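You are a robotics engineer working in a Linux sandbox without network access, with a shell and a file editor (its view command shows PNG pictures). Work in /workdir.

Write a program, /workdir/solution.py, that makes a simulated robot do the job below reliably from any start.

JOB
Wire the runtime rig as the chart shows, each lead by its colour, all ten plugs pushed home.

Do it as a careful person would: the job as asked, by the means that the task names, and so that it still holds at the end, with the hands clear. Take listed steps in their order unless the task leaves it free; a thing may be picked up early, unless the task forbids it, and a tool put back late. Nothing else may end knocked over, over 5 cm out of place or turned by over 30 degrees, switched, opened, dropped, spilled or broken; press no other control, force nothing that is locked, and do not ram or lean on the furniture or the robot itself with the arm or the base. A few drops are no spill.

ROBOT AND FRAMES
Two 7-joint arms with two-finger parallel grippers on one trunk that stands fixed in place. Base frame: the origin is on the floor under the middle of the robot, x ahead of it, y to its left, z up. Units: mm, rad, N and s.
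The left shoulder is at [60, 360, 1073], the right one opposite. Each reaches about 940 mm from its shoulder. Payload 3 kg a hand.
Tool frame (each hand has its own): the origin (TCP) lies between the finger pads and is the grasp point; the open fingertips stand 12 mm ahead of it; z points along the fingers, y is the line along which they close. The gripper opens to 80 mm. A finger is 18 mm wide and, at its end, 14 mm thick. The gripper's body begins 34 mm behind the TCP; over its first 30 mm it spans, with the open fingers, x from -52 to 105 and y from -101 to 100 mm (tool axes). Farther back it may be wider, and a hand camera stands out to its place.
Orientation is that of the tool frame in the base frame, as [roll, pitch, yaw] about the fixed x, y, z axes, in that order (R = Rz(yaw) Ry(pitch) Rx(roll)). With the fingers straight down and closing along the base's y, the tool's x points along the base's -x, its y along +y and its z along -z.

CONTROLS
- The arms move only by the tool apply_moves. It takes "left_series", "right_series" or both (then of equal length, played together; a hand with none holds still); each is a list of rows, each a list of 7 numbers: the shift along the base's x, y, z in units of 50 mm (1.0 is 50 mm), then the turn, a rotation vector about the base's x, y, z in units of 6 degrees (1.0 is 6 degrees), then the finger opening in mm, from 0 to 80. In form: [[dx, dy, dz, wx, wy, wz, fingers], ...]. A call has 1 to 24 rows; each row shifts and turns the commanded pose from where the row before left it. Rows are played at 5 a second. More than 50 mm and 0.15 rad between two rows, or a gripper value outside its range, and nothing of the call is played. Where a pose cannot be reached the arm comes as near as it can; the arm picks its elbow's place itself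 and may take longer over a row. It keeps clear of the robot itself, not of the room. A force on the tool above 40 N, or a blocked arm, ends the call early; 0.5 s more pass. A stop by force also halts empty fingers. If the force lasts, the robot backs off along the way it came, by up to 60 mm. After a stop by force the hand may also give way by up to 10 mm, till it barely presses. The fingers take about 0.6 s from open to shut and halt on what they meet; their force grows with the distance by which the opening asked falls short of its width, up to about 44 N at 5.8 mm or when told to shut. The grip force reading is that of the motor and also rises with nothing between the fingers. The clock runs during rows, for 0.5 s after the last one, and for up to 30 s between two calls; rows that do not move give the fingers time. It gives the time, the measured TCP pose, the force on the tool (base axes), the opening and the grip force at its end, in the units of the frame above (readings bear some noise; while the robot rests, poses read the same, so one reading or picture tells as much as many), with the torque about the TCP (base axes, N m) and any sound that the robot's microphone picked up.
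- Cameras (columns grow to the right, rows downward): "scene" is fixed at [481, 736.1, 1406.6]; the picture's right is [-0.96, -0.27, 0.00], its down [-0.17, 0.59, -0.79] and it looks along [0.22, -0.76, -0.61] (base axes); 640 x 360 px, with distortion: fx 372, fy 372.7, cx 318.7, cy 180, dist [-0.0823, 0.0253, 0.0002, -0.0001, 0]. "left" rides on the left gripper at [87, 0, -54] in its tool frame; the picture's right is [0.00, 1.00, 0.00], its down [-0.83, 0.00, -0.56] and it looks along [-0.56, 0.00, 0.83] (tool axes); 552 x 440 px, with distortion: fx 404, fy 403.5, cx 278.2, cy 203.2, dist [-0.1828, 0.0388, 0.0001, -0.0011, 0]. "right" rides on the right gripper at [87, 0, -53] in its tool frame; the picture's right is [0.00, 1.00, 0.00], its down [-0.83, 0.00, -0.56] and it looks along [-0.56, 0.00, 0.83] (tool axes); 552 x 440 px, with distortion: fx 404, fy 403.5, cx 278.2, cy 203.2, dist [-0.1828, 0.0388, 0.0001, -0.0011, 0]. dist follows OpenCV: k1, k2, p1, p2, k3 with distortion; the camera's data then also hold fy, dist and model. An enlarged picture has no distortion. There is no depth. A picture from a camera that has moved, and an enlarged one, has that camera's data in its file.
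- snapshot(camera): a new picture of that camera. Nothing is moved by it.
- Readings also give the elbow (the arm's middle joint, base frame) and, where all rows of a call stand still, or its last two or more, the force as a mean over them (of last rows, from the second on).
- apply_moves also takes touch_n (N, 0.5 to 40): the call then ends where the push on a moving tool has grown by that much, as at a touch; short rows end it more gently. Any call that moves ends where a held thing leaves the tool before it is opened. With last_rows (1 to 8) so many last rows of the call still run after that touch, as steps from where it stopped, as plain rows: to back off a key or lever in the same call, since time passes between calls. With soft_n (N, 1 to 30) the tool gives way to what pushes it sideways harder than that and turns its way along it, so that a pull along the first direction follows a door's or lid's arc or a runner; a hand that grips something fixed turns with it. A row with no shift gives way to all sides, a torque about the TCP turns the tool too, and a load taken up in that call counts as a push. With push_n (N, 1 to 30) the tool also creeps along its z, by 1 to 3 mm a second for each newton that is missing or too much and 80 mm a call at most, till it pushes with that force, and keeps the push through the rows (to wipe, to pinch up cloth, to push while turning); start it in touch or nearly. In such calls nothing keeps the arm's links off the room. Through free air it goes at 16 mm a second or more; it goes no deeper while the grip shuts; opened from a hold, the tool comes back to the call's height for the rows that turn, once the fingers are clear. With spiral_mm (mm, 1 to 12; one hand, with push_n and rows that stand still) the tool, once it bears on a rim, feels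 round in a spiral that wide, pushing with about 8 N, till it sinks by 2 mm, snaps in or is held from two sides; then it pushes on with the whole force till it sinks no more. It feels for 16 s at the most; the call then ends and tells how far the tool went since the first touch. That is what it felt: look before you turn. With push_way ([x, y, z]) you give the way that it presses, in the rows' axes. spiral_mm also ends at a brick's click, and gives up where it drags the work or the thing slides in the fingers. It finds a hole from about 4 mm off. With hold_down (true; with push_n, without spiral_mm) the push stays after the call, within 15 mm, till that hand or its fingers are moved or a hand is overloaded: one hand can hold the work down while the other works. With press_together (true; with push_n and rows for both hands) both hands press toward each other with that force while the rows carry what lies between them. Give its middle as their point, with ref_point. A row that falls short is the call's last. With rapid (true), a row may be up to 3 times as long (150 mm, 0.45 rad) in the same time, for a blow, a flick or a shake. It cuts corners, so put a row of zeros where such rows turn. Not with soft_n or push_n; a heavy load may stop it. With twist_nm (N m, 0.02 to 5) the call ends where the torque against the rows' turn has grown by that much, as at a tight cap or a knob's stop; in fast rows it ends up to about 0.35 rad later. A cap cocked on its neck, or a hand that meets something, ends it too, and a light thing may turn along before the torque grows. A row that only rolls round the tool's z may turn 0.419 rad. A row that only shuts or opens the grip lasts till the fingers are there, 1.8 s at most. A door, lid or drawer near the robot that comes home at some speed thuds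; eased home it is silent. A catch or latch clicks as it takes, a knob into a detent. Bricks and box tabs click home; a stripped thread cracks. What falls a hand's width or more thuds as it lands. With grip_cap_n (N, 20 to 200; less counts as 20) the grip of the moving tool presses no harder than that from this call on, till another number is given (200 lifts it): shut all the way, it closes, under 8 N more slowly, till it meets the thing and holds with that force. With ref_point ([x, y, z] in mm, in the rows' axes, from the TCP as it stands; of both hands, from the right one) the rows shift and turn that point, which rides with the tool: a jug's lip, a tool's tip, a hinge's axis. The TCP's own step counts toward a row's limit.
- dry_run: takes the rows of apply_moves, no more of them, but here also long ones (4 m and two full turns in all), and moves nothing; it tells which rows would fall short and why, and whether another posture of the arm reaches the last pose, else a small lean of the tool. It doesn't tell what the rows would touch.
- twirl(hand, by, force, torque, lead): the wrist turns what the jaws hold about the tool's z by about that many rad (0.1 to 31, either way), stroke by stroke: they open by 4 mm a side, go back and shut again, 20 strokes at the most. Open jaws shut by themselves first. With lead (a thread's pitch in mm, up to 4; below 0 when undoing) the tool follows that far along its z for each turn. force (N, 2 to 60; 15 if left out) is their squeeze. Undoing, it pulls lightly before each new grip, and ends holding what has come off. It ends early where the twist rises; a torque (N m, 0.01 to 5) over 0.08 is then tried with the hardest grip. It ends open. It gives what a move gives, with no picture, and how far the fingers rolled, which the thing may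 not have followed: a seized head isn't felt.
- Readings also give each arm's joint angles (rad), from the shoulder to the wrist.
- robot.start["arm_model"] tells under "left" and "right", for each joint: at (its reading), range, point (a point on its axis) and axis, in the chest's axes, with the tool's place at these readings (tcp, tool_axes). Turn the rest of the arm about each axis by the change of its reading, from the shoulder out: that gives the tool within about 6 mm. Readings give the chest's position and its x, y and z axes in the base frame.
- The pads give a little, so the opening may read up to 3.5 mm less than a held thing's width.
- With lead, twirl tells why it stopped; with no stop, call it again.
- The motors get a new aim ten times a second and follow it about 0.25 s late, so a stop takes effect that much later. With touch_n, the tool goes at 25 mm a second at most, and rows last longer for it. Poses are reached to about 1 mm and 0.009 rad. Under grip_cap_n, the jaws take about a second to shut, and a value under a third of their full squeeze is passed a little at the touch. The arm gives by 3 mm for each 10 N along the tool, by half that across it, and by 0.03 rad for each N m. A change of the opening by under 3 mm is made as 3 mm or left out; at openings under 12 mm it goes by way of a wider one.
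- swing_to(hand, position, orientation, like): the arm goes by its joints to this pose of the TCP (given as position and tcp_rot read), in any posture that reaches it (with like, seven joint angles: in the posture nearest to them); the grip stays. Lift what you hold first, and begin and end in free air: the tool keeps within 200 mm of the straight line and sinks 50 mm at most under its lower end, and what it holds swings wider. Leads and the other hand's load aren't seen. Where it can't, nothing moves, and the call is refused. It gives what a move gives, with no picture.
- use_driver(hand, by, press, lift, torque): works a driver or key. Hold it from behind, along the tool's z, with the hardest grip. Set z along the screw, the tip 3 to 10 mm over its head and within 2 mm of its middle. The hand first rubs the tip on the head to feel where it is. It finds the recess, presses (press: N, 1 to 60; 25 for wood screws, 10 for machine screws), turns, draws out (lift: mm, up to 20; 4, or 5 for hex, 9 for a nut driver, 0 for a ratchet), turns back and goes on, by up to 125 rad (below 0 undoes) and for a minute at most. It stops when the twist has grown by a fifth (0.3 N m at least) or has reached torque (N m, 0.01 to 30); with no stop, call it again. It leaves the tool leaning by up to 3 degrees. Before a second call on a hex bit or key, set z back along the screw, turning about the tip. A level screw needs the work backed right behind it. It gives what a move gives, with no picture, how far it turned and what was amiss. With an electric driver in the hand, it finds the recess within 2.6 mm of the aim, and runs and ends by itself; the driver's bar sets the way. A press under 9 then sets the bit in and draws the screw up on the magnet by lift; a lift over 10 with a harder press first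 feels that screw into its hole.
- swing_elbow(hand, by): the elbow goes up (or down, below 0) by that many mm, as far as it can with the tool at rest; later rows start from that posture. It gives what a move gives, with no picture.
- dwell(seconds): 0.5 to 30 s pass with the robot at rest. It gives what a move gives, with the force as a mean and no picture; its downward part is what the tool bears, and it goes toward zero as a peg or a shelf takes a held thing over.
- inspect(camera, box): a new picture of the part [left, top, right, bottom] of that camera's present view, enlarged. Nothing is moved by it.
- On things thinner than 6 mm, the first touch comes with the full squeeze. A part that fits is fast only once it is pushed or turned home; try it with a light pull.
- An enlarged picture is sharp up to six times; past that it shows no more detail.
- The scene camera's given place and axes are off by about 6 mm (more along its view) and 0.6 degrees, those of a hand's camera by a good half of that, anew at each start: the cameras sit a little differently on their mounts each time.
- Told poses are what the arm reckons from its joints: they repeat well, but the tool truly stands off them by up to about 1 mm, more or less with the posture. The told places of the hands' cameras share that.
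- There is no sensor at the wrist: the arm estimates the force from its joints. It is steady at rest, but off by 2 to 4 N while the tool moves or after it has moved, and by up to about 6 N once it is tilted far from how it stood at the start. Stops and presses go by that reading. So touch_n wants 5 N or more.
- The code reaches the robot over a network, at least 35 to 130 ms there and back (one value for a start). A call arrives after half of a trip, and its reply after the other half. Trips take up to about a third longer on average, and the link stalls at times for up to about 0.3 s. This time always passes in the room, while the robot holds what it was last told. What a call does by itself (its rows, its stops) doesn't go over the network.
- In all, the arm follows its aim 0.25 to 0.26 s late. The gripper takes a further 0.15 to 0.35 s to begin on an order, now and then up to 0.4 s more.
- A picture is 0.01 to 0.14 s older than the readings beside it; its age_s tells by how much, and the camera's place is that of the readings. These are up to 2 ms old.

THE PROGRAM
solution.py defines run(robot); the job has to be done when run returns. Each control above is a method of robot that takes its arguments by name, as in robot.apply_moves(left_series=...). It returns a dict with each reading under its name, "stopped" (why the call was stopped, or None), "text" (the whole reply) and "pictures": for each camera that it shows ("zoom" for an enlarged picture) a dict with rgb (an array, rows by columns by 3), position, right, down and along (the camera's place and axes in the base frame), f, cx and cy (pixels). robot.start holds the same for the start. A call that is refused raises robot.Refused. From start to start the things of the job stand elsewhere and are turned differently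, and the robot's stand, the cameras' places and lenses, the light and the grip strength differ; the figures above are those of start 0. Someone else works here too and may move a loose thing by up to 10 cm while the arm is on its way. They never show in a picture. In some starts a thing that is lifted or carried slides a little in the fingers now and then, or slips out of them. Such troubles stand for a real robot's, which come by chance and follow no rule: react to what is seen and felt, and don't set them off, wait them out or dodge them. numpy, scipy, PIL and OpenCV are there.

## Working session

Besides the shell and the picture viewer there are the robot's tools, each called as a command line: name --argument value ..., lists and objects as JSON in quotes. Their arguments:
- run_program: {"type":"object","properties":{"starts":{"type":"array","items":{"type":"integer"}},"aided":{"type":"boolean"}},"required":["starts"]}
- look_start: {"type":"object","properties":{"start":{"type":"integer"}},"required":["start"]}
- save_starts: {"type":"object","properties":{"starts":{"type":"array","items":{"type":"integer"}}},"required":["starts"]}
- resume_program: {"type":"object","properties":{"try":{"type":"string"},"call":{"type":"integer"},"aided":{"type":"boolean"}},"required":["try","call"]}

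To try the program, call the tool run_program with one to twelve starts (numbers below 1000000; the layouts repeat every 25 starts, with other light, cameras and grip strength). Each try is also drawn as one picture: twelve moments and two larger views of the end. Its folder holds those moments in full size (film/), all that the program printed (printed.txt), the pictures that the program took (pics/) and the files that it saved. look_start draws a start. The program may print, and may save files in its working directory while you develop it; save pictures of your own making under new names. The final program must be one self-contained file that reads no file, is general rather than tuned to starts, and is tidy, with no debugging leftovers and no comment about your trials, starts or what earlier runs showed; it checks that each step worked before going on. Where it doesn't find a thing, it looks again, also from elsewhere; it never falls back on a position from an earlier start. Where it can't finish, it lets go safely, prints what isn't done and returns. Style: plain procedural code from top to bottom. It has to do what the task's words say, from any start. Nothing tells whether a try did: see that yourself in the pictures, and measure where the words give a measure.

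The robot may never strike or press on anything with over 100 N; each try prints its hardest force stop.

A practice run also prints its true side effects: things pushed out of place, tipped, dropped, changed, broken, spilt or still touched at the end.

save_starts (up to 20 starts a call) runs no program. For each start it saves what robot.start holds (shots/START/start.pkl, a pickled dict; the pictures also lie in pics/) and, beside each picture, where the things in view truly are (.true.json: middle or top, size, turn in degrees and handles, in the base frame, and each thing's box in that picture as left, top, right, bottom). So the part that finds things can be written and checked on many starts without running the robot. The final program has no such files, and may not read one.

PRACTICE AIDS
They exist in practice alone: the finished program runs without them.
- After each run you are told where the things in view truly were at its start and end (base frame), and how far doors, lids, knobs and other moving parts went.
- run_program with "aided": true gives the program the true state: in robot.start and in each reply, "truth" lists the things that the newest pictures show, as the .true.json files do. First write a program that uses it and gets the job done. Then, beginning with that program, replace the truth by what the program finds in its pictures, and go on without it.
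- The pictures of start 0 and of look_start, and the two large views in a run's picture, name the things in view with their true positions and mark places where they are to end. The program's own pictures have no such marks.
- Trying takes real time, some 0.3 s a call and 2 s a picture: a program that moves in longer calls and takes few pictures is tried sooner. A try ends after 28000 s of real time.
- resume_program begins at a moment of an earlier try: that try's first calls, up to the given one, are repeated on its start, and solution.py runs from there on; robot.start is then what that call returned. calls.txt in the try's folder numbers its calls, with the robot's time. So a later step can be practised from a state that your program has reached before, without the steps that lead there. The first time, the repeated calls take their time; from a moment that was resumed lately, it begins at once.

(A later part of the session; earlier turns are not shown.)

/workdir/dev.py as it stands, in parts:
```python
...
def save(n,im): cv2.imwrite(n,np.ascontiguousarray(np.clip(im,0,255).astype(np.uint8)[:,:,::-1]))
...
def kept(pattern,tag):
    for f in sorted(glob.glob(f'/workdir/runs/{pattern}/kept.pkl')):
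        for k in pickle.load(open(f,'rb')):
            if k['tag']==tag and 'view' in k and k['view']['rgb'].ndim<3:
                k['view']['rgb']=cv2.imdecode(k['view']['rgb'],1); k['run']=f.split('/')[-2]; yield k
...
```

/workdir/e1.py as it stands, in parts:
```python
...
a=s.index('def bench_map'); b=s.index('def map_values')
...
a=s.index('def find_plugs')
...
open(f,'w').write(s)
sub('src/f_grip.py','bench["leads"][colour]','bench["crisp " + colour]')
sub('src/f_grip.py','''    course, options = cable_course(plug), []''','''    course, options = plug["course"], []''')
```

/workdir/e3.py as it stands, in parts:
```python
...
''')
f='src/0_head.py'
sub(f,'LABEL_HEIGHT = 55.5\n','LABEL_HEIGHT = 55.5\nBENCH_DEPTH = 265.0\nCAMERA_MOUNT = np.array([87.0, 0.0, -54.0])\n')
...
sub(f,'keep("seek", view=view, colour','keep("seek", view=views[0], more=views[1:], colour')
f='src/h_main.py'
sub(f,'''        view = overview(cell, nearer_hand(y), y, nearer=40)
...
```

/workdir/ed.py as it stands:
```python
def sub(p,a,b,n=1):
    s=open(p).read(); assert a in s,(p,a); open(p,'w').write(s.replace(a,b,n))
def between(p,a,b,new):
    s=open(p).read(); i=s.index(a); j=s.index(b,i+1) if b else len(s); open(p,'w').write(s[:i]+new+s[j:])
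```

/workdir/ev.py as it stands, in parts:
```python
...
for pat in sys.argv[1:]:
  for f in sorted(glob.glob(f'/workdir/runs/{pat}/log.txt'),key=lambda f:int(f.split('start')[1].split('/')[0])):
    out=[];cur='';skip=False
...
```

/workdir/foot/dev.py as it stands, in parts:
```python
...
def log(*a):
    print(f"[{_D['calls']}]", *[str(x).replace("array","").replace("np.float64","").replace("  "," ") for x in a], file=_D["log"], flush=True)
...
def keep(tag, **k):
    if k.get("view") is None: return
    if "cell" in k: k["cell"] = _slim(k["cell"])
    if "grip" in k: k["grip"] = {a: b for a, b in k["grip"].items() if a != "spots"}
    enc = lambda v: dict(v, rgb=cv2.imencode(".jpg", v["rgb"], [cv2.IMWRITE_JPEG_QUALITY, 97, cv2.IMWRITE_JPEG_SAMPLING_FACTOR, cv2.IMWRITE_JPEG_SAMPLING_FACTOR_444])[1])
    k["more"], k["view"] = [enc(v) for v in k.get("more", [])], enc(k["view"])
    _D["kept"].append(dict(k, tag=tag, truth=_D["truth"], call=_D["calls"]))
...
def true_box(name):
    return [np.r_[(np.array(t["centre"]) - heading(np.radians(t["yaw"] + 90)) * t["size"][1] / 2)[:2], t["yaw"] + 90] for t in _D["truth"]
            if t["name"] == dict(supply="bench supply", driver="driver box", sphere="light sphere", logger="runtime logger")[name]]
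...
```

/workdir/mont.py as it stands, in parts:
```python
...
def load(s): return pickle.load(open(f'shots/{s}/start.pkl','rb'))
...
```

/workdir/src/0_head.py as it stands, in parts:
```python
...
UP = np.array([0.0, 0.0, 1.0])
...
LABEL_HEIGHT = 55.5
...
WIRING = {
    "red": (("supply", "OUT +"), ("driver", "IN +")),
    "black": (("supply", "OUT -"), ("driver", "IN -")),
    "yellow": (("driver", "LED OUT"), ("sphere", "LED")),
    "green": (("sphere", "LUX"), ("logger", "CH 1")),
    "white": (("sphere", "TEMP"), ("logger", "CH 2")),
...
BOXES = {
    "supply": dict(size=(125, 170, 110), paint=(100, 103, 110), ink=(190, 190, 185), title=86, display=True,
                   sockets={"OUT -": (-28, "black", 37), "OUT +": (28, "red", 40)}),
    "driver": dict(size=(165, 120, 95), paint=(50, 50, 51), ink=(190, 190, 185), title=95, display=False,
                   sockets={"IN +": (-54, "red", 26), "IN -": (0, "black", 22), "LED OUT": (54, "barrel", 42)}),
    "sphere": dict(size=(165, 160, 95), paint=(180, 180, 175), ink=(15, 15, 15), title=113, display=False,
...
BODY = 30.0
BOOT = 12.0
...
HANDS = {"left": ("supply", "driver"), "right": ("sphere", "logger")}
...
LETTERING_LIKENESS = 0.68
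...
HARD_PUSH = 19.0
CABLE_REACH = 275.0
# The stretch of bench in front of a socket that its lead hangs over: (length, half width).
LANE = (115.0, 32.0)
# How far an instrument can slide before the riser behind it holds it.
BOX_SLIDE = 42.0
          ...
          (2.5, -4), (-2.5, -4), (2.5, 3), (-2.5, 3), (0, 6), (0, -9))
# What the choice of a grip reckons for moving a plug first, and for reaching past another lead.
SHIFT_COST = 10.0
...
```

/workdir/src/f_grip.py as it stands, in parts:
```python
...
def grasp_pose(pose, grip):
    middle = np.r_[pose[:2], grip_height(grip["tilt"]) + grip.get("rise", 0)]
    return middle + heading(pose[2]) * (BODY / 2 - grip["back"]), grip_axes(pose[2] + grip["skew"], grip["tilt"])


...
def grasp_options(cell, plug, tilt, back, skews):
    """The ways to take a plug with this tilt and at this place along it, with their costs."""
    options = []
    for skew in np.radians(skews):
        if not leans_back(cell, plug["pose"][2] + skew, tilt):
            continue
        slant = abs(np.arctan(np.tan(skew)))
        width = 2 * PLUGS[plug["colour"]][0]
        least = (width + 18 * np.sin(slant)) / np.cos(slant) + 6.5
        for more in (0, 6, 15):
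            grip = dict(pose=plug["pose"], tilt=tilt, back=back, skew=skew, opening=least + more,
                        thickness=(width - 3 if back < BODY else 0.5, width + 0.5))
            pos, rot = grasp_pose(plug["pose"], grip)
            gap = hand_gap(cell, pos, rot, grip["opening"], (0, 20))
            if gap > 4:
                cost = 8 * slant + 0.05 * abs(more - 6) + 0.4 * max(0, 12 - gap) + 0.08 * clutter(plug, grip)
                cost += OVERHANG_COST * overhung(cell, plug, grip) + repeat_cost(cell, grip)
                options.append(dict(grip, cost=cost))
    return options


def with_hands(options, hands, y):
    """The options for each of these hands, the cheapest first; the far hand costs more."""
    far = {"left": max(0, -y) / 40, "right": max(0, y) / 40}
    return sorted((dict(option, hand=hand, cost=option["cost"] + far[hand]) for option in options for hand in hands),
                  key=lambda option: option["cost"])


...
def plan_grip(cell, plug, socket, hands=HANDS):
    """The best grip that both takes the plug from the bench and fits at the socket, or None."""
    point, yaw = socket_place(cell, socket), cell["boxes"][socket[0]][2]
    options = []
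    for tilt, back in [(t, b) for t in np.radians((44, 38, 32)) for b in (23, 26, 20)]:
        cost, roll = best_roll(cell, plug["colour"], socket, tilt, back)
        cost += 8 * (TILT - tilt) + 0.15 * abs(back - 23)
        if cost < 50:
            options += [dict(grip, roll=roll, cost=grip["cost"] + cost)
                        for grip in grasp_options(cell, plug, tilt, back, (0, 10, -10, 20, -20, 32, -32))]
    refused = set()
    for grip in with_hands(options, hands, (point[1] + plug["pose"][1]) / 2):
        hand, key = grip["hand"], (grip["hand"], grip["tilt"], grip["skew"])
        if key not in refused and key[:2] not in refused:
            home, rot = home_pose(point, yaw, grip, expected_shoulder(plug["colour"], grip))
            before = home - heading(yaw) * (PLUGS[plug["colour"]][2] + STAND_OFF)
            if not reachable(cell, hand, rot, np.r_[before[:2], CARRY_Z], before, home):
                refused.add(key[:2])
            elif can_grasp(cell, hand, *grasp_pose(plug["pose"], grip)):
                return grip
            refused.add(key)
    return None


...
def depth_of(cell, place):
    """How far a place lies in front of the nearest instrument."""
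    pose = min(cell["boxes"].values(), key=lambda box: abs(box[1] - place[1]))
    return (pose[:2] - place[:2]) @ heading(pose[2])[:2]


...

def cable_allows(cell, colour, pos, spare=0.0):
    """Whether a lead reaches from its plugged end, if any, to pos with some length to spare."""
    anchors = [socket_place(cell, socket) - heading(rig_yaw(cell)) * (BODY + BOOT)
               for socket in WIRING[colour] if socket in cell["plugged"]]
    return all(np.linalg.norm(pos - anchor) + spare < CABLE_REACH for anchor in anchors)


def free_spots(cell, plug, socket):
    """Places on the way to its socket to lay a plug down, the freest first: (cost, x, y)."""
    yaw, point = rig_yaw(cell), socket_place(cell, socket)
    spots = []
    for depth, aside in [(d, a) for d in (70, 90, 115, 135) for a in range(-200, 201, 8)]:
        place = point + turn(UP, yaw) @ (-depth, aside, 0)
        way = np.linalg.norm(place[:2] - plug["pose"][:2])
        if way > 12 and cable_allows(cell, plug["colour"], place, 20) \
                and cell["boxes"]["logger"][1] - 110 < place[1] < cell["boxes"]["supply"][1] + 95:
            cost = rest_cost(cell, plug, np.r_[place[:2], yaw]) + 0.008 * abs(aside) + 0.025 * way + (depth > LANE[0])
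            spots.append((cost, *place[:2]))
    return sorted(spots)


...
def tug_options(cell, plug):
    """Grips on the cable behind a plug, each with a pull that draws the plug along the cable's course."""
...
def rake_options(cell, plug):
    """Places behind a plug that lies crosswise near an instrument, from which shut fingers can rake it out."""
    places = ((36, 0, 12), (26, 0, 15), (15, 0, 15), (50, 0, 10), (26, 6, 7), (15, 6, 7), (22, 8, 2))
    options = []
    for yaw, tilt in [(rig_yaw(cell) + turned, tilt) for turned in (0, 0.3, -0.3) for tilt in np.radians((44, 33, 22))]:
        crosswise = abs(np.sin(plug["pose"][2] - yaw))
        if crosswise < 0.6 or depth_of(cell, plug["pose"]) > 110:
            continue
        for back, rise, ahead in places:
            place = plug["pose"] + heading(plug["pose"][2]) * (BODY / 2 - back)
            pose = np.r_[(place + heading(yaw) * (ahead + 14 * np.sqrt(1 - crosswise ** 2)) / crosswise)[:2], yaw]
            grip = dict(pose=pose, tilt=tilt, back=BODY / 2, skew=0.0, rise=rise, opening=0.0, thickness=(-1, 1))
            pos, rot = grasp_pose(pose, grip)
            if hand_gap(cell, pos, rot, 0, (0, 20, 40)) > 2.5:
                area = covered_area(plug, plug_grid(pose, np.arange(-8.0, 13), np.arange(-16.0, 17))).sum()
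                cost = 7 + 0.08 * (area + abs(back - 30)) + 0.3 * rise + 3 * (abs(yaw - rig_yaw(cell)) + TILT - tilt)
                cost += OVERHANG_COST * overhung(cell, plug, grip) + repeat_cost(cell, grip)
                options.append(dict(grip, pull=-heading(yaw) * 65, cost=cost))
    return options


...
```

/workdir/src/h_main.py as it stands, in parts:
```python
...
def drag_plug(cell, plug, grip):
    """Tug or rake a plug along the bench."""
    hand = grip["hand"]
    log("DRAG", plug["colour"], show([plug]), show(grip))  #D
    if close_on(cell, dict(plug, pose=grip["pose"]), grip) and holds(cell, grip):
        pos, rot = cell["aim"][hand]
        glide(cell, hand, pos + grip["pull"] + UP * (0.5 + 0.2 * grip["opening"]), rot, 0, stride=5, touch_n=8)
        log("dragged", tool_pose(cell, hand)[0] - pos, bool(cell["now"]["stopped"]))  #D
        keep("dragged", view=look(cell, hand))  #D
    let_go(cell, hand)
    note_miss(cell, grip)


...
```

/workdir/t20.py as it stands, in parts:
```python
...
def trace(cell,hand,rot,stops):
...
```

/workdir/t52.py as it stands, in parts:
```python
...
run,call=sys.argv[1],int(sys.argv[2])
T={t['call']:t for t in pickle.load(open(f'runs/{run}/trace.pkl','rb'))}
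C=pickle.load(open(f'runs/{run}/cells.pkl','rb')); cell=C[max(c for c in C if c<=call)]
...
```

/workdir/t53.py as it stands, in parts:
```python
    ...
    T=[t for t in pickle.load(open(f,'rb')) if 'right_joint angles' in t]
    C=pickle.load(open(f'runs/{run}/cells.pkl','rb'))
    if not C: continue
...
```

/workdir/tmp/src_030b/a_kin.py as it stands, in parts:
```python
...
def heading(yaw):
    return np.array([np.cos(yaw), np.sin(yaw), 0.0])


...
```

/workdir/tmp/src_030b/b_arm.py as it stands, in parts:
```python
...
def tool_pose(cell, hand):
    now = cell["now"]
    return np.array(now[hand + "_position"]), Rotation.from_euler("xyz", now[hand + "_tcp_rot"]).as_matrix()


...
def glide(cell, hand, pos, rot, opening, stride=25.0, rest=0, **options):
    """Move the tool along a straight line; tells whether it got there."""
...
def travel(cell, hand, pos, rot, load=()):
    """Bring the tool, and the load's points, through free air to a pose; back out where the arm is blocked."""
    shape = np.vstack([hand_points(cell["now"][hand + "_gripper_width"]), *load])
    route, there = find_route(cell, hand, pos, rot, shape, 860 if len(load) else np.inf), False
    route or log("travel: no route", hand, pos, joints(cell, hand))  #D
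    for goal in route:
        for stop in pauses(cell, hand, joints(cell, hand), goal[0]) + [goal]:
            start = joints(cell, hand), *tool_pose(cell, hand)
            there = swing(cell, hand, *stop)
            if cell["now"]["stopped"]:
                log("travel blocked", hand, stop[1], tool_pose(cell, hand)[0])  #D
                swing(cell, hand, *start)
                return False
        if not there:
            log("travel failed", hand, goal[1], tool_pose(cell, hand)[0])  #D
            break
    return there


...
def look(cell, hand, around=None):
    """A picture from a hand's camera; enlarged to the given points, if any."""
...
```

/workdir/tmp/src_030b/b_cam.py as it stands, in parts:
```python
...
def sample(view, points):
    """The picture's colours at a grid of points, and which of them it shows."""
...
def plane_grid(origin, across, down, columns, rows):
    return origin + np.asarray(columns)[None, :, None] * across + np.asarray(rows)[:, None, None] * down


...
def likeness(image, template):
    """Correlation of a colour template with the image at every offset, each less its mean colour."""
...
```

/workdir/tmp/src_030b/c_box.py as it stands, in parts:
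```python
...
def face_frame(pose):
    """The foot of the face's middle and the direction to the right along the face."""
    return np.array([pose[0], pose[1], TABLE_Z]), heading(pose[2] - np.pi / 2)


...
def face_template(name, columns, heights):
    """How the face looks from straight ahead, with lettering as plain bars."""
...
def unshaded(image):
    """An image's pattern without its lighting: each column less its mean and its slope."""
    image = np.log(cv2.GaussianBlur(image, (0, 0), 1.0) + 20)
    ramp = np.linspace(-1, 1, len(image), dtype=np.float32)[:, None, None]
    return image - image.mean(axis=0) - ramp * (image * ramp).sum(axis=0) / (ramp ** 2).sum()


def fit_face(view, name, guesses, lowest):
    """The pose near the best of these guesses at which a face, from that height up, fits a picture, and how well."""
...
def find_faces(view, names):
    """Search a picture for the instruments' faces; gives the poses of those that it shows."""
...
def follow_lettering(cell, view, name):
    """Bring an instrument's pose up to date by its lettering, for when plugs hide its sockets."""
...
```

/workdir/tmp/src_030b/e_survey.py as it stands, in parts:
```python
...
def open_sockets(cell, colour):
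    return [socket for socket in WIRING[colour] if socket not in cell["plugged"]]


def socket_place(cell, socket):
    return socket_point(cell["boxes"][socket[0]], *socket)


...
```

View /workdir/tmp/a.png

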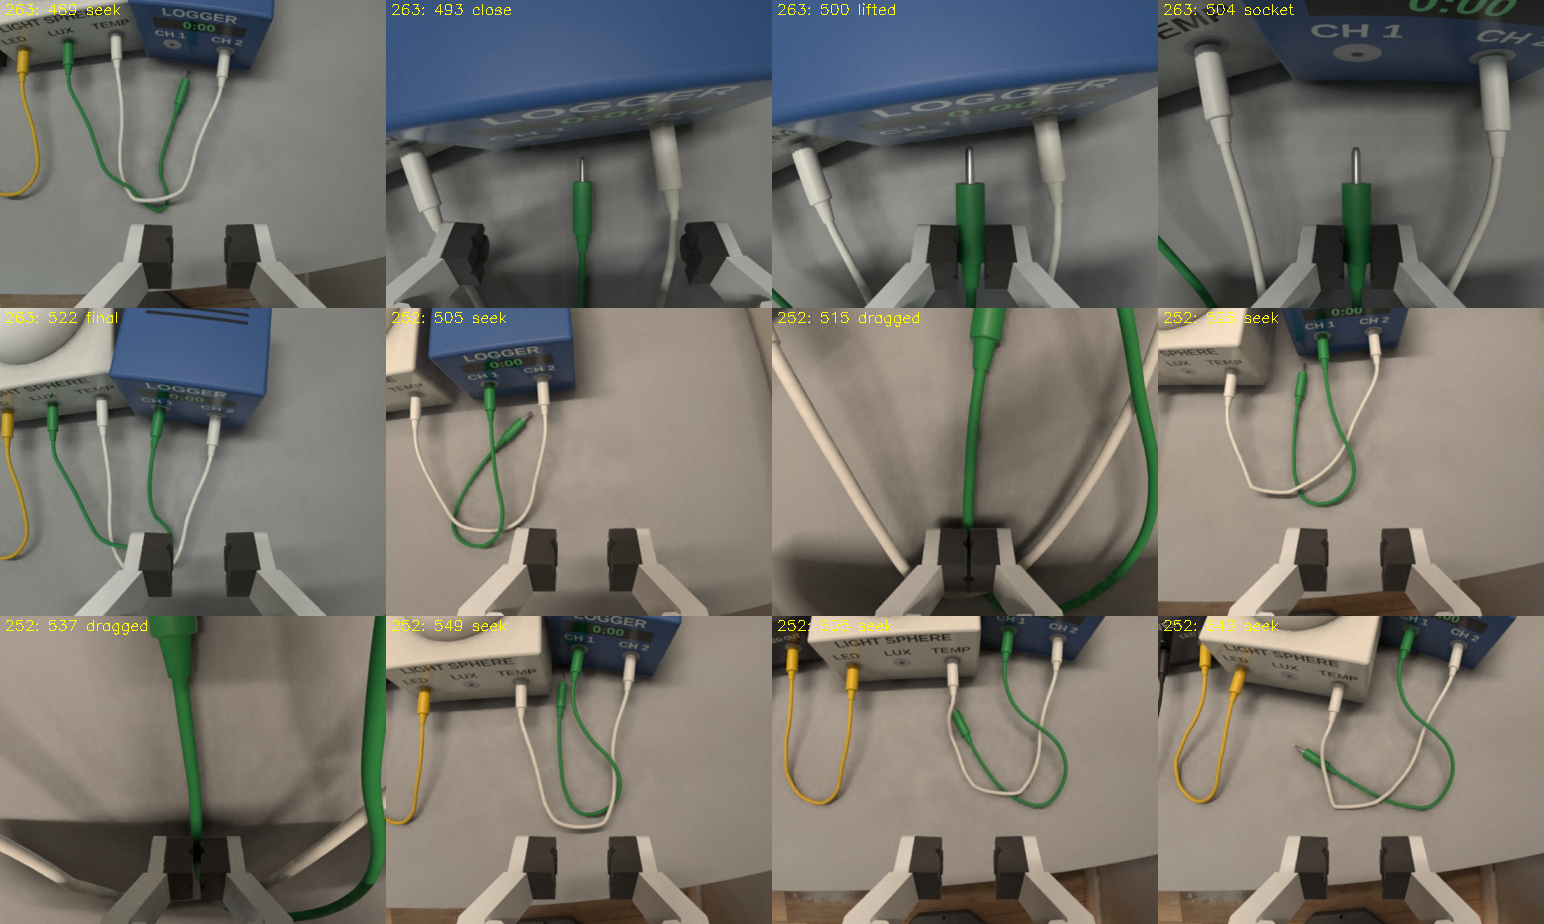

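```bash
cd /workdir; cat > t59.py <<'E'
# drags: taut measure against outcome
import sys,re,ast; from dev import *
rows=[]
for pat in sys.argv[1:]:
  for f in sorted(glob.glob(f'runs/{pat}/log.txt')):
    run=f.split('/')[1]; L=open(f).readlines(); T=C=None
    for i,l in enumerate(L):
        m=re.match(r'\[(\d+)\] DRAG (\w+) (\[\[.*?\]\]) (\{.*\})',l)
        if not m: continue
        d=next((x for x in L[i+1:i+8] if 'dragged' in x or 'MISS' in x),'')
        if 'dragged' not in d: continue
        T=T or {t['call']:t for t in pickle.load(open(f'runs/{run}/trace.pkl','rb'))}; C=C or pickle.load(open(f'runs/{run}/cells.pkl','rb'))
        g=ast.literal_eval(m[4]); c=int(d[1:d.index(']')]); h=g['hand']; cell=C[max(k for k in C if k<=int(m[1]))]
        start=np.array(T[c-1][h+'_position']); end=np.array(T[c][h+'_position']); f0=np.array(T[c-1][h+'_force'])
        rot=Rotation.from_euler('xyz',T[c][h+'_tcp_rot']).as_matrix()
        F=max(np.linalg.norm(T[k][h+'_force']-f0) for k in range(c,c+4) if T[k].get(h+'_force'))
        best=(0,'',0,0)
        for col,pair in WIRING.items():
            if all(s in cell['plugged'] for s in pair):
                A=[socket_place(cell,s)-heading(cell['boxes'][s[0]][2])*42 for s in pair]
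                def span(p): p=p-rot[:,2]*15; return sum(np.linalg.norm(p-a) for a in A)
                inside=A[1][1]-15<start[1]<A[0][1]+15
                if inside: best=max(best,(span(end),col,span(start),depth_of(cell,start)))
        nxt=[k for k in sorted(C) if k>c][:2]; mv=max([np.abs((C[k]['boxes'][n]-cell['boxes'][n])*[1,1,100]).max() for k in nxt for n in BOXES] or [0])
        rows.append((best[0],f"{run[-3:]} {c} {'R' if 'rise' in g else 'T'}{m[2][0]} tilt {g['tilt']} skew {g['skew']} {best[1]} span {best[2]:.0f}->{best[0]:.0f} depth {best[3]:.0f}->{depth_of(cell,end):.0f} stop {'True' in d} F {F:.0f} moved {mv:.0f}",'True' in d or F>6 or mv>5))
print(len(rows))
for s,t,bad in sorted(rows):
    if bad or s>275: print(t,'<<<'*int(bad))
E
python3 t59.py '024*' '027*' '028*' '030*' '031*' '032*'
```

```text
141
201 316 Ry tilt 0.38 skew 0.0  span 0->0 depth 0->143 stop False F 19 moved 13 <<<
202 479 Rg tilt 0.77 skew 0.0  span 0->0 depth 0->77 stop True F 2 moved 0 <<<
205 189 Tb tilt 0.0 skew 0.0  span 0->0 depth 0->211 stop True F 4 moved 1 <<<
205 464 Rg tilt 0.77 skew 0.0  span 0->0 depth 0->97 stop True F 5 moved 1 <<<
218 383 Rg tilt 0.77 skew 0.0  span 0->0 depth 0->83 stop True F 1 moved 1 <<<
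227 488 Rg tilt 0.77 skew 0.0  span 0->0 depth 0->96 stop True F 2 moved 1 <<<
230 181 Tb tilt 0.0 skew 0.0  span 0->0 depth 0->210 stop True F 4 moved 2 <<<
234 178 Tb tilt 0.0 skew 0.0  span 0->0 depth 0->232 stop False F 6 moved 1 <<<
241 365 Rw tilt 0.77 skew 0.0  span 0->0 depth 0->111 stop False F 4 moved 7 <<<
241 608 Tw tilt 0.38 skew 3.14  span 0->0 depth 0->149 stop False F 3 moved 7 <<<
243 391 Rg tilt 0.77 skew 0.0  span 0->0 depth 0->77 stop True F 2 moved 1 <<<
252 691 Rg tilt 0.38 skew 0.0  span 0->0 depth 0->107 stop True F 2 moved 1 <<<
204 390 Rg tilt 0.77 skew 0.0 white span 151->161 depth 53->65 stop True F 1 moved 1 <<<
229 403 Rg tilt 0.77 skew 0.0 white span 150->165 depth 49->66 stop True F 4 moved 1 <<<
254 446 Rg tilt 0.77 skew 0.0 white span 149->177 depth 49->78 stop True F 1 moved 1 <<<
251 562 Rg tilt 0.58 skew 0.0 white span 154->193 depth 60->94 stop True F 3 moved 0 <<<
260 465 Tg tilt 0.38 skew 0.0 white span 205->206 depth 111->113 stop True F 7 moved 1 <<<
254 511 Tg tilt 0.38 skew 0.0 white span 161->223 depth 67->122 stop False F 7 moved 1 <<<
221 439 Rg tilt 0.77 skew 0.0 white span 155->231 depth 57->111 stop True F 3 moved 1 <<<
252 613 Rg tilt 0.77 skew 0.0 white span 184->231 depth 86->88 stop True F 4 moved 0 <<<
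253 451 Rg tilt 0.77 skew 0.0 white span 161->237 depth 55->114 stop True F 3 moved 1 <<<
241 1005 Rw tilt 0.77 skew 0.0 green span 178->244 depth 83->130 stop True F 2 moved 1 <<<
204 405 Tg tilt 0.38 skew 0.7 white span 176->248 depth 86->103 stop True F 16 moved 5 <<<
229 418 Tg tilt 0.38 skew 0.7 white span 182->254 depth 92->110 stop True F 14 moved 0 <<<
201 297 Ty tilt 0.38 skew 0.0 black span 243->254 depth 104->111 stop True F 5 moved 0 <<<
263 434 Tg tilt 0.38 skew 0.0 white span 192->256 depth 102->141 stop False F 7 moved 1 <<<
263 480 Tg tilt 0.0 skew 0.0 white span 222->257 depth 126->149 stop True F 17 moved 29 <<<
251 577 Tg tilt 0.38 skew 0.7 white span 175->259 depth 86->121 stop True F 15 moved 0 <<<
252 514 Tg tilt 0.38 skew 0.0 white span 208->259 depth 109->127 stop True F 16 moved 20 <<<
231 458 Rg tilt 0.77 skew 0.0 white span 193->264 depth 86->135 stop True F 23 moved 18 <<<
252 536 Tg tilt 0.0 skew 0.0 white span 230->271 depth 129->157 stop True F 18 moved 21 <<<
260 491 Tg tilt 0.0 skew -0.35 white span 257->275 depth 146->148 stop True F 3 moved 2 <<<
210 459 Tg tilt 0.77 skew 0.0 white span 206->282 depth 107->145 stop False F 3 moved 0 
252 596 Tg tilt 0.0 skew 3.14 white span 213->283 depth 86->171 stop False F 5 moved 0 
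235 434 Tg tilt 0.77 skew 0.0 white span 206->284 depth 107->146 stop False F 2 moved 1 
252 557 Tg tilt 0.77 skew 0.0 white span 191->293 depth 93->166 stop False F 2 moved 0 
252 634 Rg tilt 0.58 skew 0.0 white span 217->308 depth 78->132 stop True F 13 moved 36 <<<
251 592 Tg tilt 0.0 skew 3.14 white span 299->311 depth 172->180 stop False F 2 moved 7 <<<
229 433 Tg tilt 0.0 skew 0.0 white span 289->317 depth 162->184 stop False F 3 moved 7 <<<
214 467 Rg tilt 0.77 skew 0.0 white span 224->320 depth 89->153 stop False F 3 moved 0 
204 420 Tg tilt 0.0 skew 3.14 white span 284->328 depth 161->189 stop False F 2 moved 4 
246 523 Tg tilt 0.0 skew 3.14 white span 196->331 depth 102->183 stop False F 5 moved 0 
203 515 Tg tilt 0.0 skew 3.14 white span 320->336 depth 185->179 stop False F 4 moved 0 
208 423 Tg tilt 0.0 skew 3.14 white span 326->340 depth 189->158 stop False F 4 moved 0 
260 526 Tg tilt 0.38 skew 0.35 white span 302->340 depth 163->152 stop False F 4 moved 2 
271 470 Tg tilt 0.0 skew 3.14 white span 316->344 depth 183->173 stop False F 6 moved 0 <<<
251 284 Ty tilt 0.38 skew 0.0 black span 286->347 depth 124->144 stop False F 3 moved 0 
226 296 Ty tilt 0.38 skew 0.0 black span 283->348 depth 121->146 stop False F 2 moved 0 
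252 651 Tg tilt 0.38 skew 0.0 white span 318->350 depth 142->165 stop True F 11 moved 42 <<<
256 459 Tg tilt 0.0 skew 3.14 white span 333->353 depth 189->155 stop False F 5 moved 1 
233 571 Tg tilt 0.0 skew 0.0 white span 294->360 depth 171->197 stop False F 7 moved 2 <<<
256 403 Tg tilt 0.0 skew 0.0 white span 299->362 depth 155->194 stop False F 3 moved 1 
206 403 Tg tilt 0.0 skew 0.0 white span 299->365 depth 155->178 stop False F 1 moved 2 
283 392 Tg tilt 0.0 skew 0.0 white span 302->368 depth 161->184 stop False F 2 moved 3 
233 380 Tg tilt 0.0 skew 3.14 white span 305->369 depth 161->200 stop False F 3 moved 2 
208 373 Tg tilt 0.0 skew 3.14 white span 305->370 depth 162->201 stop False F 3 moved 1 
283 473 Tg tilt 0.0 skew 3.14 white span 363->371 depth 199->162 stop False F 2 moved 0 
258 381 Tg tilt 0.0 skew 0.0 white span 306->372 depth 162->202 stop False F 2 moved 1 
291 349 Ty tilt 0.38 skew 0.0 white span 268->377 depth 135->177 stop False F 2 moved 1 
283 454 Tg tilt 0.0 skew 3.14 white span 308->382 depth 178->185 stop False F 3 moved 0 
266 353 Ty tilt 0.38 skew 0.0 white span 276->385 depth 139->182 stop False F 1 moved 1 
233 435 Tg tilt 0.0 skew 3.14 white span 307->385 depth 178->189 stop False F 3 moved 0 
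216 675 Tg tilt 0.0 skew 0.0 white span 288->388 depth 166->221 stop False F 1 moved 1 
213 426 Tg tilt 0.0 skew 0.0 white span 250->389 depth 145->223 stop False F 3 moved 0 
238 442 Tg tilt 0.0 skew 0.0 white span 265->390 depth 154->197 stop False F 3 moved 0 
236 458 Tg tilt 0.0 skew 0.0 white span 282->391 depth 161->218 stop False F 2 moved 2 
271 485 Tg tilt 0.0 skew 3.14 white span 291->395 depth 164->175 stop True F 2 moved 1 <<<
261 468 Tg tilt 0.0 skew 0.0 white span 286->395 depth 162->220 stop False F 2 moved 1 
211 436 Tg tilt 0.0 skew 0.0 white span 286->396 depth 162->219 stop False F 2 moved 1 
206 482 Tg tilt 0.0 skew 3.14 white span 301->397 depth 174->199 stop False F 6 moved 0 
240 339 Tg tilt 0.0 skew 0.0 white span 290->400 depth 167->227 stop False F 2 moved 1 
233 465 Tg tilt 0.0 skew -0.35 white span 268->411 depth 144->207 stop False F 2 moved 0 
256 474 Tg tilt 0.0 skew -0.35 white span 274->416 depth 154->207 stop True F 2 moved 1 <<<
215 359 Tg tilt 0.0 skew 0.0 white span 316->417 depth 182->230 stop False F 2 moved 1 
206 551 Tg tilt 0.0 skew 0.0 white span 341->417 depth 195->215 stop False F 5 moved 1 
231 392 Tg tilt 0.0 skew 3.14 white span 313->420 depth 177->236 stop False F 2 moved 3 
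236 247 Tb tilt 0.0 skew 0.0 red span 274->421 depth 161->203 stop False F 2 moved 1 
203 530 Tg tilt 0.0 skew -0.35 white span 278->437 depth 159->222 stop False F 6 moved 0 
291 455 Tg tilt 0.0 skew 0.0 white span 308->440 depth 177->237 stop False F 1 moved 1 
203 546 Tg tilt 0.0 skew 3.14 white span 330->441 depth 170->217 stop False F 3 moved 0 
210 499 Tg tilt 0.0 skew 0.0 white span 313->442 depth 174->195 stop False F 4 moved 0 
266 459 Tg tilt 0.0 skew 0.0 white span 308->443 depth 172->232 stop False F 2 moved 1 
240 390 Tg tilt 0.0 skew 0.0 white span 353->445 depth 190->172 stop False F 2 moved 1 
270 241 Tb tilt 0.0 skew 3.14 red span 268->445 depth 166->232 stop False F 3 moved 1 
236 517 Tg tilt 0.38 skew 0.0 white span 300->447 depth 160->227 stop False F 3 moved 1 
261 527 Tg tilt 0.38 skew 0.0 white span 302->450 depth 162->230 stop False F 2 moved 1 
231 473 Tg tilt 0.0 skew 0.0 white span 304->456 depth 167->223 stop False F 3 moved 18 <<<
244 488 Tg tilt 0.0 skew 0.0 white span 301->457 depth 173->221 stop False F 3 moved 0 
256 490 Tg tilt 0.0 skew 3.14 white span 347->457 depth 177->236 stop False F 1 moved 1 
261 257 Tb tilt 0.0 skew 3.14 red span 293->461 depth 171->230 stop False F 3 moved 0 
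245 266 Tb tilt 0.0 skew 0.0 red span 266->463 depth 163->253 stop False F 2 moved 1 
211 485 Tg tilt 0.38 skew 0.0 white span 317->465 depth 173->242 stop False F 3 moved 1 
202 235 Ty tilt 0.0 skew 0.0 black span 284->466 depth 142->214 stop False F 2 moved 1 
220 273 Tb tilt 0.38 skew 0.0 red span 270->469 depth 163->253 stop False F 2 moved 1 
251 362 Ty tilt 0.77 skew 0.0 black span 301->474 depth 139->199 stop False F 3 moved 1 
252 237 Ty tilt 0.0 skew 0.0 black span 306->486 depth 149->204 stop False F 2 moved 1 
227 236 Ty tilt 0.0 skew 0.0 black span 306->486 depth 150->207 stop False F 2 moved 0 
226 364 Ty tilt 0.77 skew 0.0 black span 310->490 depth 140->192 stop False F 1 moved 2 
215 411 Tg tilt 0.38 skew 0.0 white span 307->492 depth 171->252 stop False F 2 moved 1 
```

```bash
cd /workdir; sed -n '/^def find_faces/,/^def sight_pads/p' src/c_box.py | head -130
```

```text
def find_faces(view, names):
    """Search a picture for the instruments' faces; gives the poses of those that it shows."""
    heights = np.arange(106, 20, -2.0)
    columns = np.arange(-340, 340, 2.0)
    spans = {n: np.arange(-BOXES[n]["size"][0] / 2 + 3, BOXES[n]["size"][0] / 2 - 2, 2.0) for n in names}
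    rows = {n: heights < BOXES[n]["size"][2] - 3 for n in names}
    templates = {n: unshaded(face_template(n, spans[n], heights[rows[n]])) for n in names}
    best = {n: (0.0, None) for n in names}
    for yaw in np.radians(np.arange(-24, 25, 8)):
        for x in np.arange(560, 920, 3.0):
            foot, right = face_frame((x, view["origin"][1], yaw))
            strip, seen = sample(view, plane_grid(foot, right, UP, columns, heights))
            for n in names:
                width = len(spans[n])
                scores = likeness(unshaded(strip[rows[n]]), templates[n])[0]
                scores *= seen[-1, :1 - width] & seen[-1, width - 1:]
                k = int(np.argmax(scores))
                if scores[k] > best[n][0]:
                    middle = foot + right * (columns[k] - spans[n][0])
                    best[n] = (float(scores[k]), np.array([middle[0], middle[1], yaw]))

    faces = {n: fit_face(view, n, [pose], 20) for n, (score, pose) in best.items() if score > 0}
    log("faces", faces)  #D
    return {n: pose for n, (pose, score) in faces.items() if score > FACE_LIKENESS}


def find_socket(view, pose, name, label, reach):
    """A socket's middle, sought within reach of where the pose puts it, or None."""
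    place, kind, _ = BOXES[name]["sockets"][label]
    disc_shows = np.linalg.norm(np.subtract(SOCKET_RINGS[kind][0][1], BOXES[name]["paint"])) > 30
    step, half, rise = 0.25, 11.0 if disc_shows else 6.0, 5.0
    span, columns, rows = [np.arange(-half - more, half + more + step / 2, step) for more in (0, reach, rise)]
    template = cv2.GaussianBlur(face_template(name, place + span, SOCKET_Z - TABLE_Z - span), (0, 0), 1.5)
    right = face_frame(pose)[1]
    best, point = SOCKET_LIKENESS, None
    for depth in np.arange(-reach, reach + 0.1, 3.0):
        middle = socket_point(pose, name, label) + heading(pose[2]) * depth
        patch, seen = sample(view, plane_grid(middle, right, -UP, columns, rows))
        scores = likeness(cv2.GaussianBlur(patch, (0, 0), 1.0), template)
        row, column, score = peak(scores)
        i, j = int(row), int(column)
        if score > best and 0 < i < scores.shape[0] - 1 and 0 < j < scores.shape[1] - 1 \
                and seen[i:i + len(span), j:j + len(span)].all():
            ray = middle + right * (column * step - reach) - UP * (row * step - rise) - view["origin"]
            best, point = score, view["origin"] + ray * (SOCKET_Z - view["origin"][2]) / ray[2]
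    return point


def face_yaw(view, pose, name):
    """An instrument's yaw, from the direction in which its foot makes the sharpest line on the bench."""
    half = BOXES[name]["size"][0] / 2 - 8
    span, depths = np.arange(-half, half), np.arange(-14, 14, 0.25)
    yaws, sharpness = pose[2] + np.radians(np.arange(-6, 6.1, 0.25)), []
    for yaw in yaws:
        foot, right = face_frame((pose[0], pose[1], yaw))
        strip, seen = sample(view, plane_grid(foot, right, heading(yaw), span, depths))
        steps = np.diff(np.log(strip + 5), axis=0)[:, seen.all(axis=0)]
        sharpness.append((steps.mean(axis=1) ** 2).sum() if steps.shape[1] > 40 else 0.0)
    index = int(np.argmax(sharpness))
    return yaws[index] if 0 < index < len(yaws) - 1 else pose[2]


def sight_sockets(cell, view, name, reach):
    """The open sockets of an instrument that a picture shows: {label: point}."""
    pose = cell["boxes"][name]
    points = {label: find_socket(view, pose, name, label, reach) for label in BOXES[name]["sockets"]
              if (name, label) not in cell["plugged"] and shows(view, socket_point(pose, name, label))}
    return {label: point for label, point in points.items() if point is not None}


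def follow_box(cell, view, name):
    """Bring an instrument's pose up to date, as pushes make it slide; gives the sockets seen."""
    points = sight_sockets(cell, view, name, 18)
    if points:
        pose = cell["boxes"][name]
        pose = np.r_[pose[:2], face_yaw(view, pose, name)]
        shift = np.median([point - socket_point(pose, name, label) for label, point in points.items()], axis=0)
        cell["boxes"][name] = pose + shift * [1, 1, 0]
    return points


def follow_lettering(cell, view, name):
    """Bring an instrument's pose up to date by its lettering, for when plugs hide its sockets."""
    pose = cell["boxes"][name]
    guesses = [pose + heading(pose[2]) * depth + (0, 0, turned)
               for depth in np.arange(-BOX_SLIDE, BOX_SLIDE) for turned in np.linspace(-0.15, 0.15, 7)]
    pose, score = fit_face(view, name, guesses, LABEL_HEIGHT - 5)
    log("lettering", name, pose * [1, 1, 57.3], round(score, 2), true_box(name))  #D
    cell["boxes"].update({name: pose} if score > LETTERING_LIKENESS else find_faces(view, [name]))


def sight_pads(view):
```

```bash
cd /workdir; sed -n '/^def unshaded/,/^def find_faces/p' src/c_box.py; ls runs/032_start252/pics | grep -E "^(54[0-9]|64[0-9])" | head; tail -22 runs/032_start252/log.txt | cut -c1-150
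```

```text
def unshaded(image):
    """An image's pattern without its lighting: each column less its mean and its slope."""
    image = np.log(cv2.GaussianBlur(image, (0, 0), 1.0) + 20)
    ramp = np.linspace(-1, 1, len(image), dtype=np.float32)[:, None, None]
    return image - image.mean(axis=0) - ramp * (image * ramp).sum(axis=0) / (ramp ** 2).sum()


def fit_face(view, name, guesses, lowest):
    """The pose near the best of these guesses at which a face, from that height up, fits a picture, and how well."""
    width, _, height = BOXES[name]["size"]
    span, heights = np.arange(3 - width / 2, width / 2 - 2, 1.5), np.arange(height - 4, lowest, -1.5)
    template, units = unshaded(face_template(name, span, heights)), np.array([1, 1, 0.02])

    def unlikeness(trial):
        patch = sample(view, plane_grid(*face_frame(trial * units), UP, span, heights))[0]
        return -likeness(unshaded(patch), template)[0, 0]

    first = min((guess / units for guess in guesses), key=unlikeness)
    fit = minimize(unlikeness, first, method="Nelder-Mead",
                   options=dict(initial_simplex=first + 2 * np.eye(4, 3), xatol=0.1, fatol=1e-3))
    return fit.x * units, -fit.fun


def find_faces(view, names):
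541_right.json
541_right.png
546_right.json
546_right.png
649_right.json
649_right.png
[779] lettering supply [773.1 278.9  8.5] 0.82 []
[779] seated ('supply', 'OUT +') 0.85 1.7 -0.4
[779] seated ('supply', 'OUT -') 0.91 1.6 -1.2
[779] -- checkpoint
[785] lettering logger [ 749.4 -233.7  -0.4] 0.37 []
[785] faces {'logger': (([905.3, -44.2, -0.2]), (0.6917389035529664))}
[785] seated ('logger', 'CH 2') 0.51 -6.1 2.7
[785] seated ('logger', 'CH 1') 0.48 15.8 -2.5
[787] lettering logger [ 754.2 -240.  -8.1] 0.42 []
[787] faces {'logger': (([ 764.5, -198.5,  -0.4]), (0.6177119707898144))}
[787] MISSING [('logger', 'CH 2'), ('logger', 'CH 1')]
[789] lettering sphere [728.3 -34.3 -16.1] 0.87 []
[789] seated ('sphere', 'LED') 0.73 -0.6 -0.8
[789] seated ('sphere', 'TEMP') 0.92 1.1 -0.9
[789] seated ('sphere', 'LUX') 0.79 0.8 -1.2
[792] lettering driver [791.1 118.3 -0.1] 0.8 []
[792] seated ('driver', 'IN +') 0.85 1.9 -0.5
[792] seated ('driver', 'IN -') 0.92 1.8 0.1
[792] seated ('driver', 'LED OUT') 0.71 1.1 -0.4
[794] lettering supply [773.5 278.8  8.5] 0.82 []
[794] seated ('supply', 'OUT +') 0.85 1.7 -0.3
[794] seated ('supply', 'OUT -') 0.92 1.7 -1.1
```

```bash
cd /workdir; cp -r src tmp/src_032; python3 - <<'E'
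from ed import *
sub('src/0_head.py','CABLE_REACH = 275.0\n','''CABLE_REACH = 275.0
# A plugged lead is taut round the fingers when their distances from its two boots add up to this.
LOOP_SPAN = 243.0
''')
sub('src/0_head.py','for moving a plug first, and for reaching past another lead.','for moving a plug first, and for the risk of catching another lead.')
import re
for f in ('src/0_head.py','src/f_grip.py'):
    s=open(f).read().replace('OVERHANG_COST','CATCH_COST'); open(f,'w').write(s)
between('src/f_grip.py','def cable_allows','def free_spots','''def anchors(cell, colour):
    """Where a lead's cable leaves those of its plugs that are in their sockets, the left one first."""
    return [socket_place(cell, socket) - heading(cell["boxes"][socket[0]][2]) * (BODY + BOOT)
            for socket in WIRING[colour] if socket in cell["plugged"]]


def cable_allows(cell, colour, pos, spare=0.0):
    """Whether a lead reaches from its plugged end, if any, to pos with some length to spare."""
    return all(np.linalg.norm(pos - anchor) + spare < CABLE_REACH for anchor in anchors(cell, colour))


''')
sub('src/f_grip.py','''                options.append(dict(grip, pull=-heading(yaw) * 65, cost=cost))
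    return options
''','''                options += [dict(grip, pull=-heading(yaw) * length, cost=cost + 0.1 * (65 - length))
                            for length in (65, 50, 35)]
    return options


def strains_loop(loops, grip):
    """Whether a pull from inside a plugged lead's loop would draw that taut, and drag the instruments by it."""
    pos, rot = grasp_pose(grip["pose"], grip)
    for left, right in loops:
        start, end = [np.linalg.norm(place - rot[:, 2] * 15 - [left, right], axis=1).sum()
                      for place in (pos, pos + grip["pull"])]
        if right[1] - 15 < pos[1] < left[1] + 15 and start < LOOP_SPAN < end:
            return True
    return False
''')
sub('src/f_grip.py','''    refused = set()
    for grip in with_hands(tug_options(cell, plug) + rake_options(cell, plug), HANDS, plug["pose"][1]):
''','''    loops = [anchors(cell, colour) for colour in WIRING if not open_sockets(cell, colour)]
    options = [dict(grip, cost=grip["cost"] + CATCH_COST * strains_loop(loops, grip))
               for grip in tug_options(cell, plug) + rake_options(cell, plug)]
    refused = set()
    for grip in with_hands(options, HANDS, plug["pose"][1]):
''')
sub('src/h_main.py','''    """Tug or rake a plug along the bench."""''','''    """Tug or rake a plug along the bench; where something holds the hand, go back a little before rising."""''')
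sub('src/h_main.py','''        keep("dragged", view=look(cell, hand))  #D
''','''        if cell["now"]["stopped"]:
            gone = cell["aim"][hand][0] - pos
            glide(cell, hand, pos + gone * max(0, 1 - 20 / max(np.linalg.norm(gone), 1)), rot, 0, stride=5)
        keep("dragged", view=look(cell, hand))  #D
''')
between('src/c_box.py','def fit_face','def find_faces','''def fit_face(view, name, guesses, lowest, reach=0):
    """The pose at which a face, from that height up, fits a picture best, and how well.

    The fit starts from the best of the guesses, each of which may be off sideways by reach.
    """
    width, _, height = BOXES[name]["size"]
    span, heights = np.arange(3 - width / 2, width / 2 - 2, 1.5), np.arange(height - 4, lowest, -1.5)
    template, units = unshaded(face_template(name, span, heights)), np.array([1, 1, 0.02])

    def scores(pose, steps):
        columns = span[0] + 1.5 * np.arange(-steps, len(span) + steps)
        return likeness(unshaded(sample(view, plane_grid(*face_frame(pose), UP, columns, heights))[0]), template)[0]

    steps = int(reach / 1.5)
    table = np.array([scores(guess, steps) for guess in guesses])
    row, column = np.unravel_index(np.argmax(table), table.shape)
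    first = (guesses[row] + face_frame(guesses[row])[1] * 1.5 * (column - steps)) / units
    fit = minimize(lambda trial: -scores(trial * units, 0)[0], first, method="Nelder-Mead",
                   options=dict(initial_simplex=first + 2 * np.eye(4, 3), xatol=0.1, fatol=1e-3))
    return fit.x * units, -fit.fun


''')
between('src/c_box.py','def follow_lettering','def sight_pads','''def follow_lettering(cell, view, name):
    """Bring an instrument's pose up to date by its lettering, for when plugs hide its sockets."""
    last = cell["boxes"][name]
    for reach, depths, turns in ((0, np.arange(-BOX_SLIDE, BOX_SLIDE), np.linspace(-0.15, 0.15, 7)),
                                 (60, np.arange(-75, BOX_SLIDE, 1.5), np.linspace(-0.5, 0.5, 21))):
        guesses = [last + heading(last[2]) * depth + (0, 0, turned) for depth in depths for turned in turns]
        pose, score = fit_face(view, name, guesses, LABEL_HEIGHT - 5, reach)
        log("lettering", name, pose * [1, 1, 57.3], round(score, 2), true_box(name))  #D
        if score > LETTERING_LIKENESS:
            cell["boxes"][name] = pose
            return
    cell["boxes"].update(find_faces(view, [name]))


''')
E
grep -n "def face_frame" -A5 src/c_box.py; cat > t60.py <<'E'
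from dev import *
import dev
dev.log=lambda *a:print(*a); dev.true_box=lambda n:''
for k in kept('032_start252','final'):
    if k['call']>783 and k['name'] in('logger','sphere'):
        cell=k['cell']; cell['boxes']['sphere']=np.array([790,-68,0.]); t=time.time(); follow_lettering(cell,k['view'],k['name']); print(time.time()-t)
for k in kept('032_start252','seek'):
    if k['call'] in(549,605,660,679):
        cell=k['cell']; follow_lettering(cell,k['view'],'sphere')
E
python3 t60.py
```

```text
4:def face_frame(pose):
5-    """The foot of the face's middle and the direction to the right along the face."""
6-    return np.array([pose[0], pose[1], TABLE_Z]), heading(pose[2] - np.pi / 2)
7-
8-
9-def socket_point(pose, name, label):
lettering logger [ 749.56 -233.5    -0.03] 0.37 
lettering logger [ 763.23 -218.97  -23.32] 0.64 
faces {'logger': (array([905.19, -44.36,  -0.23]), np.float64(0.6919863577468884))}
5.584094285964966
lettering sphere [749.29 -63.54 -15.45] 0.3 
lettering sphere [728.13 -34.92 -16.06] 0.87 
4.10845422744751
lettering sphere [768.71 -48.27  -3.82] 0.51 
lettering sphere [751.72 -68.52  -3.31] 0.87 
lettering sphere [751.48 -68.04  -3.5 ] 0.88 
lettering sphere [728.23 -35.29 -16.01] 0.76 
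```

```bash
cd /workdir; cat > t60.py <<'E'
from dev import *
ims=[]
for k in kept('032_start252','final'):
    if k['name']=='logger':
        v=k['view']; last=np.array([790,-233,0.])
        print(k['call'],fit_face(v,'logger',[np.array([764.5+d,-195.6,np.radians(-23)]) for d in range(-4,5)],50.5,6))
        for ds,ts in((1.5,21),(1,21),(1,29)):
            t=time.time(); g=[last+heading(0)*d+(0,0,t_) for d in np.arange(-75,42,ds) for t_ in np.linspace(-.5,.5,ts)]
            print('  ',ds,ts,fit_face(v,'logger',g,50.5,60),round(time.time()-t,1))
        ims.append(v['rgb'])
        if len(ims)==2: break
save('tmp/a.png',np.hstack(ims))
E
python3 t60.py
```

```text
661 (array([ 764.73, -197.95,   -0.41]), np.float64(0.6665191781829305))
   1.5 21 (array([ 764.72, -215.59,   -0.41]), np.float64(0.6407726956000191)) 3.4
   1 21 (array([ 764.88, -197.66,   -0.41]), np.float64(0.6671174677718333)) 4.9
   1 29 (array([ 765.33, -214.16,   -0.41]), np.float64(0.639581507819828)) 6.7
755 (array([ 764.94, -197.99,   -0.41]), np.float64(0.664229495262501))
   1.5 21 (array([ 763.56, -219.07,   -0.41]), np.float64(0.6367677648373923)) 3.3
   1 21 (array([ 764.97, -197.97,   -0.41]), np.float64(0.6645242188728581)) 5.1
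   1 29 (array([ 765.05, -215.49,   -0.41]), np.float64(0.6374551649863442)) 7.1
```

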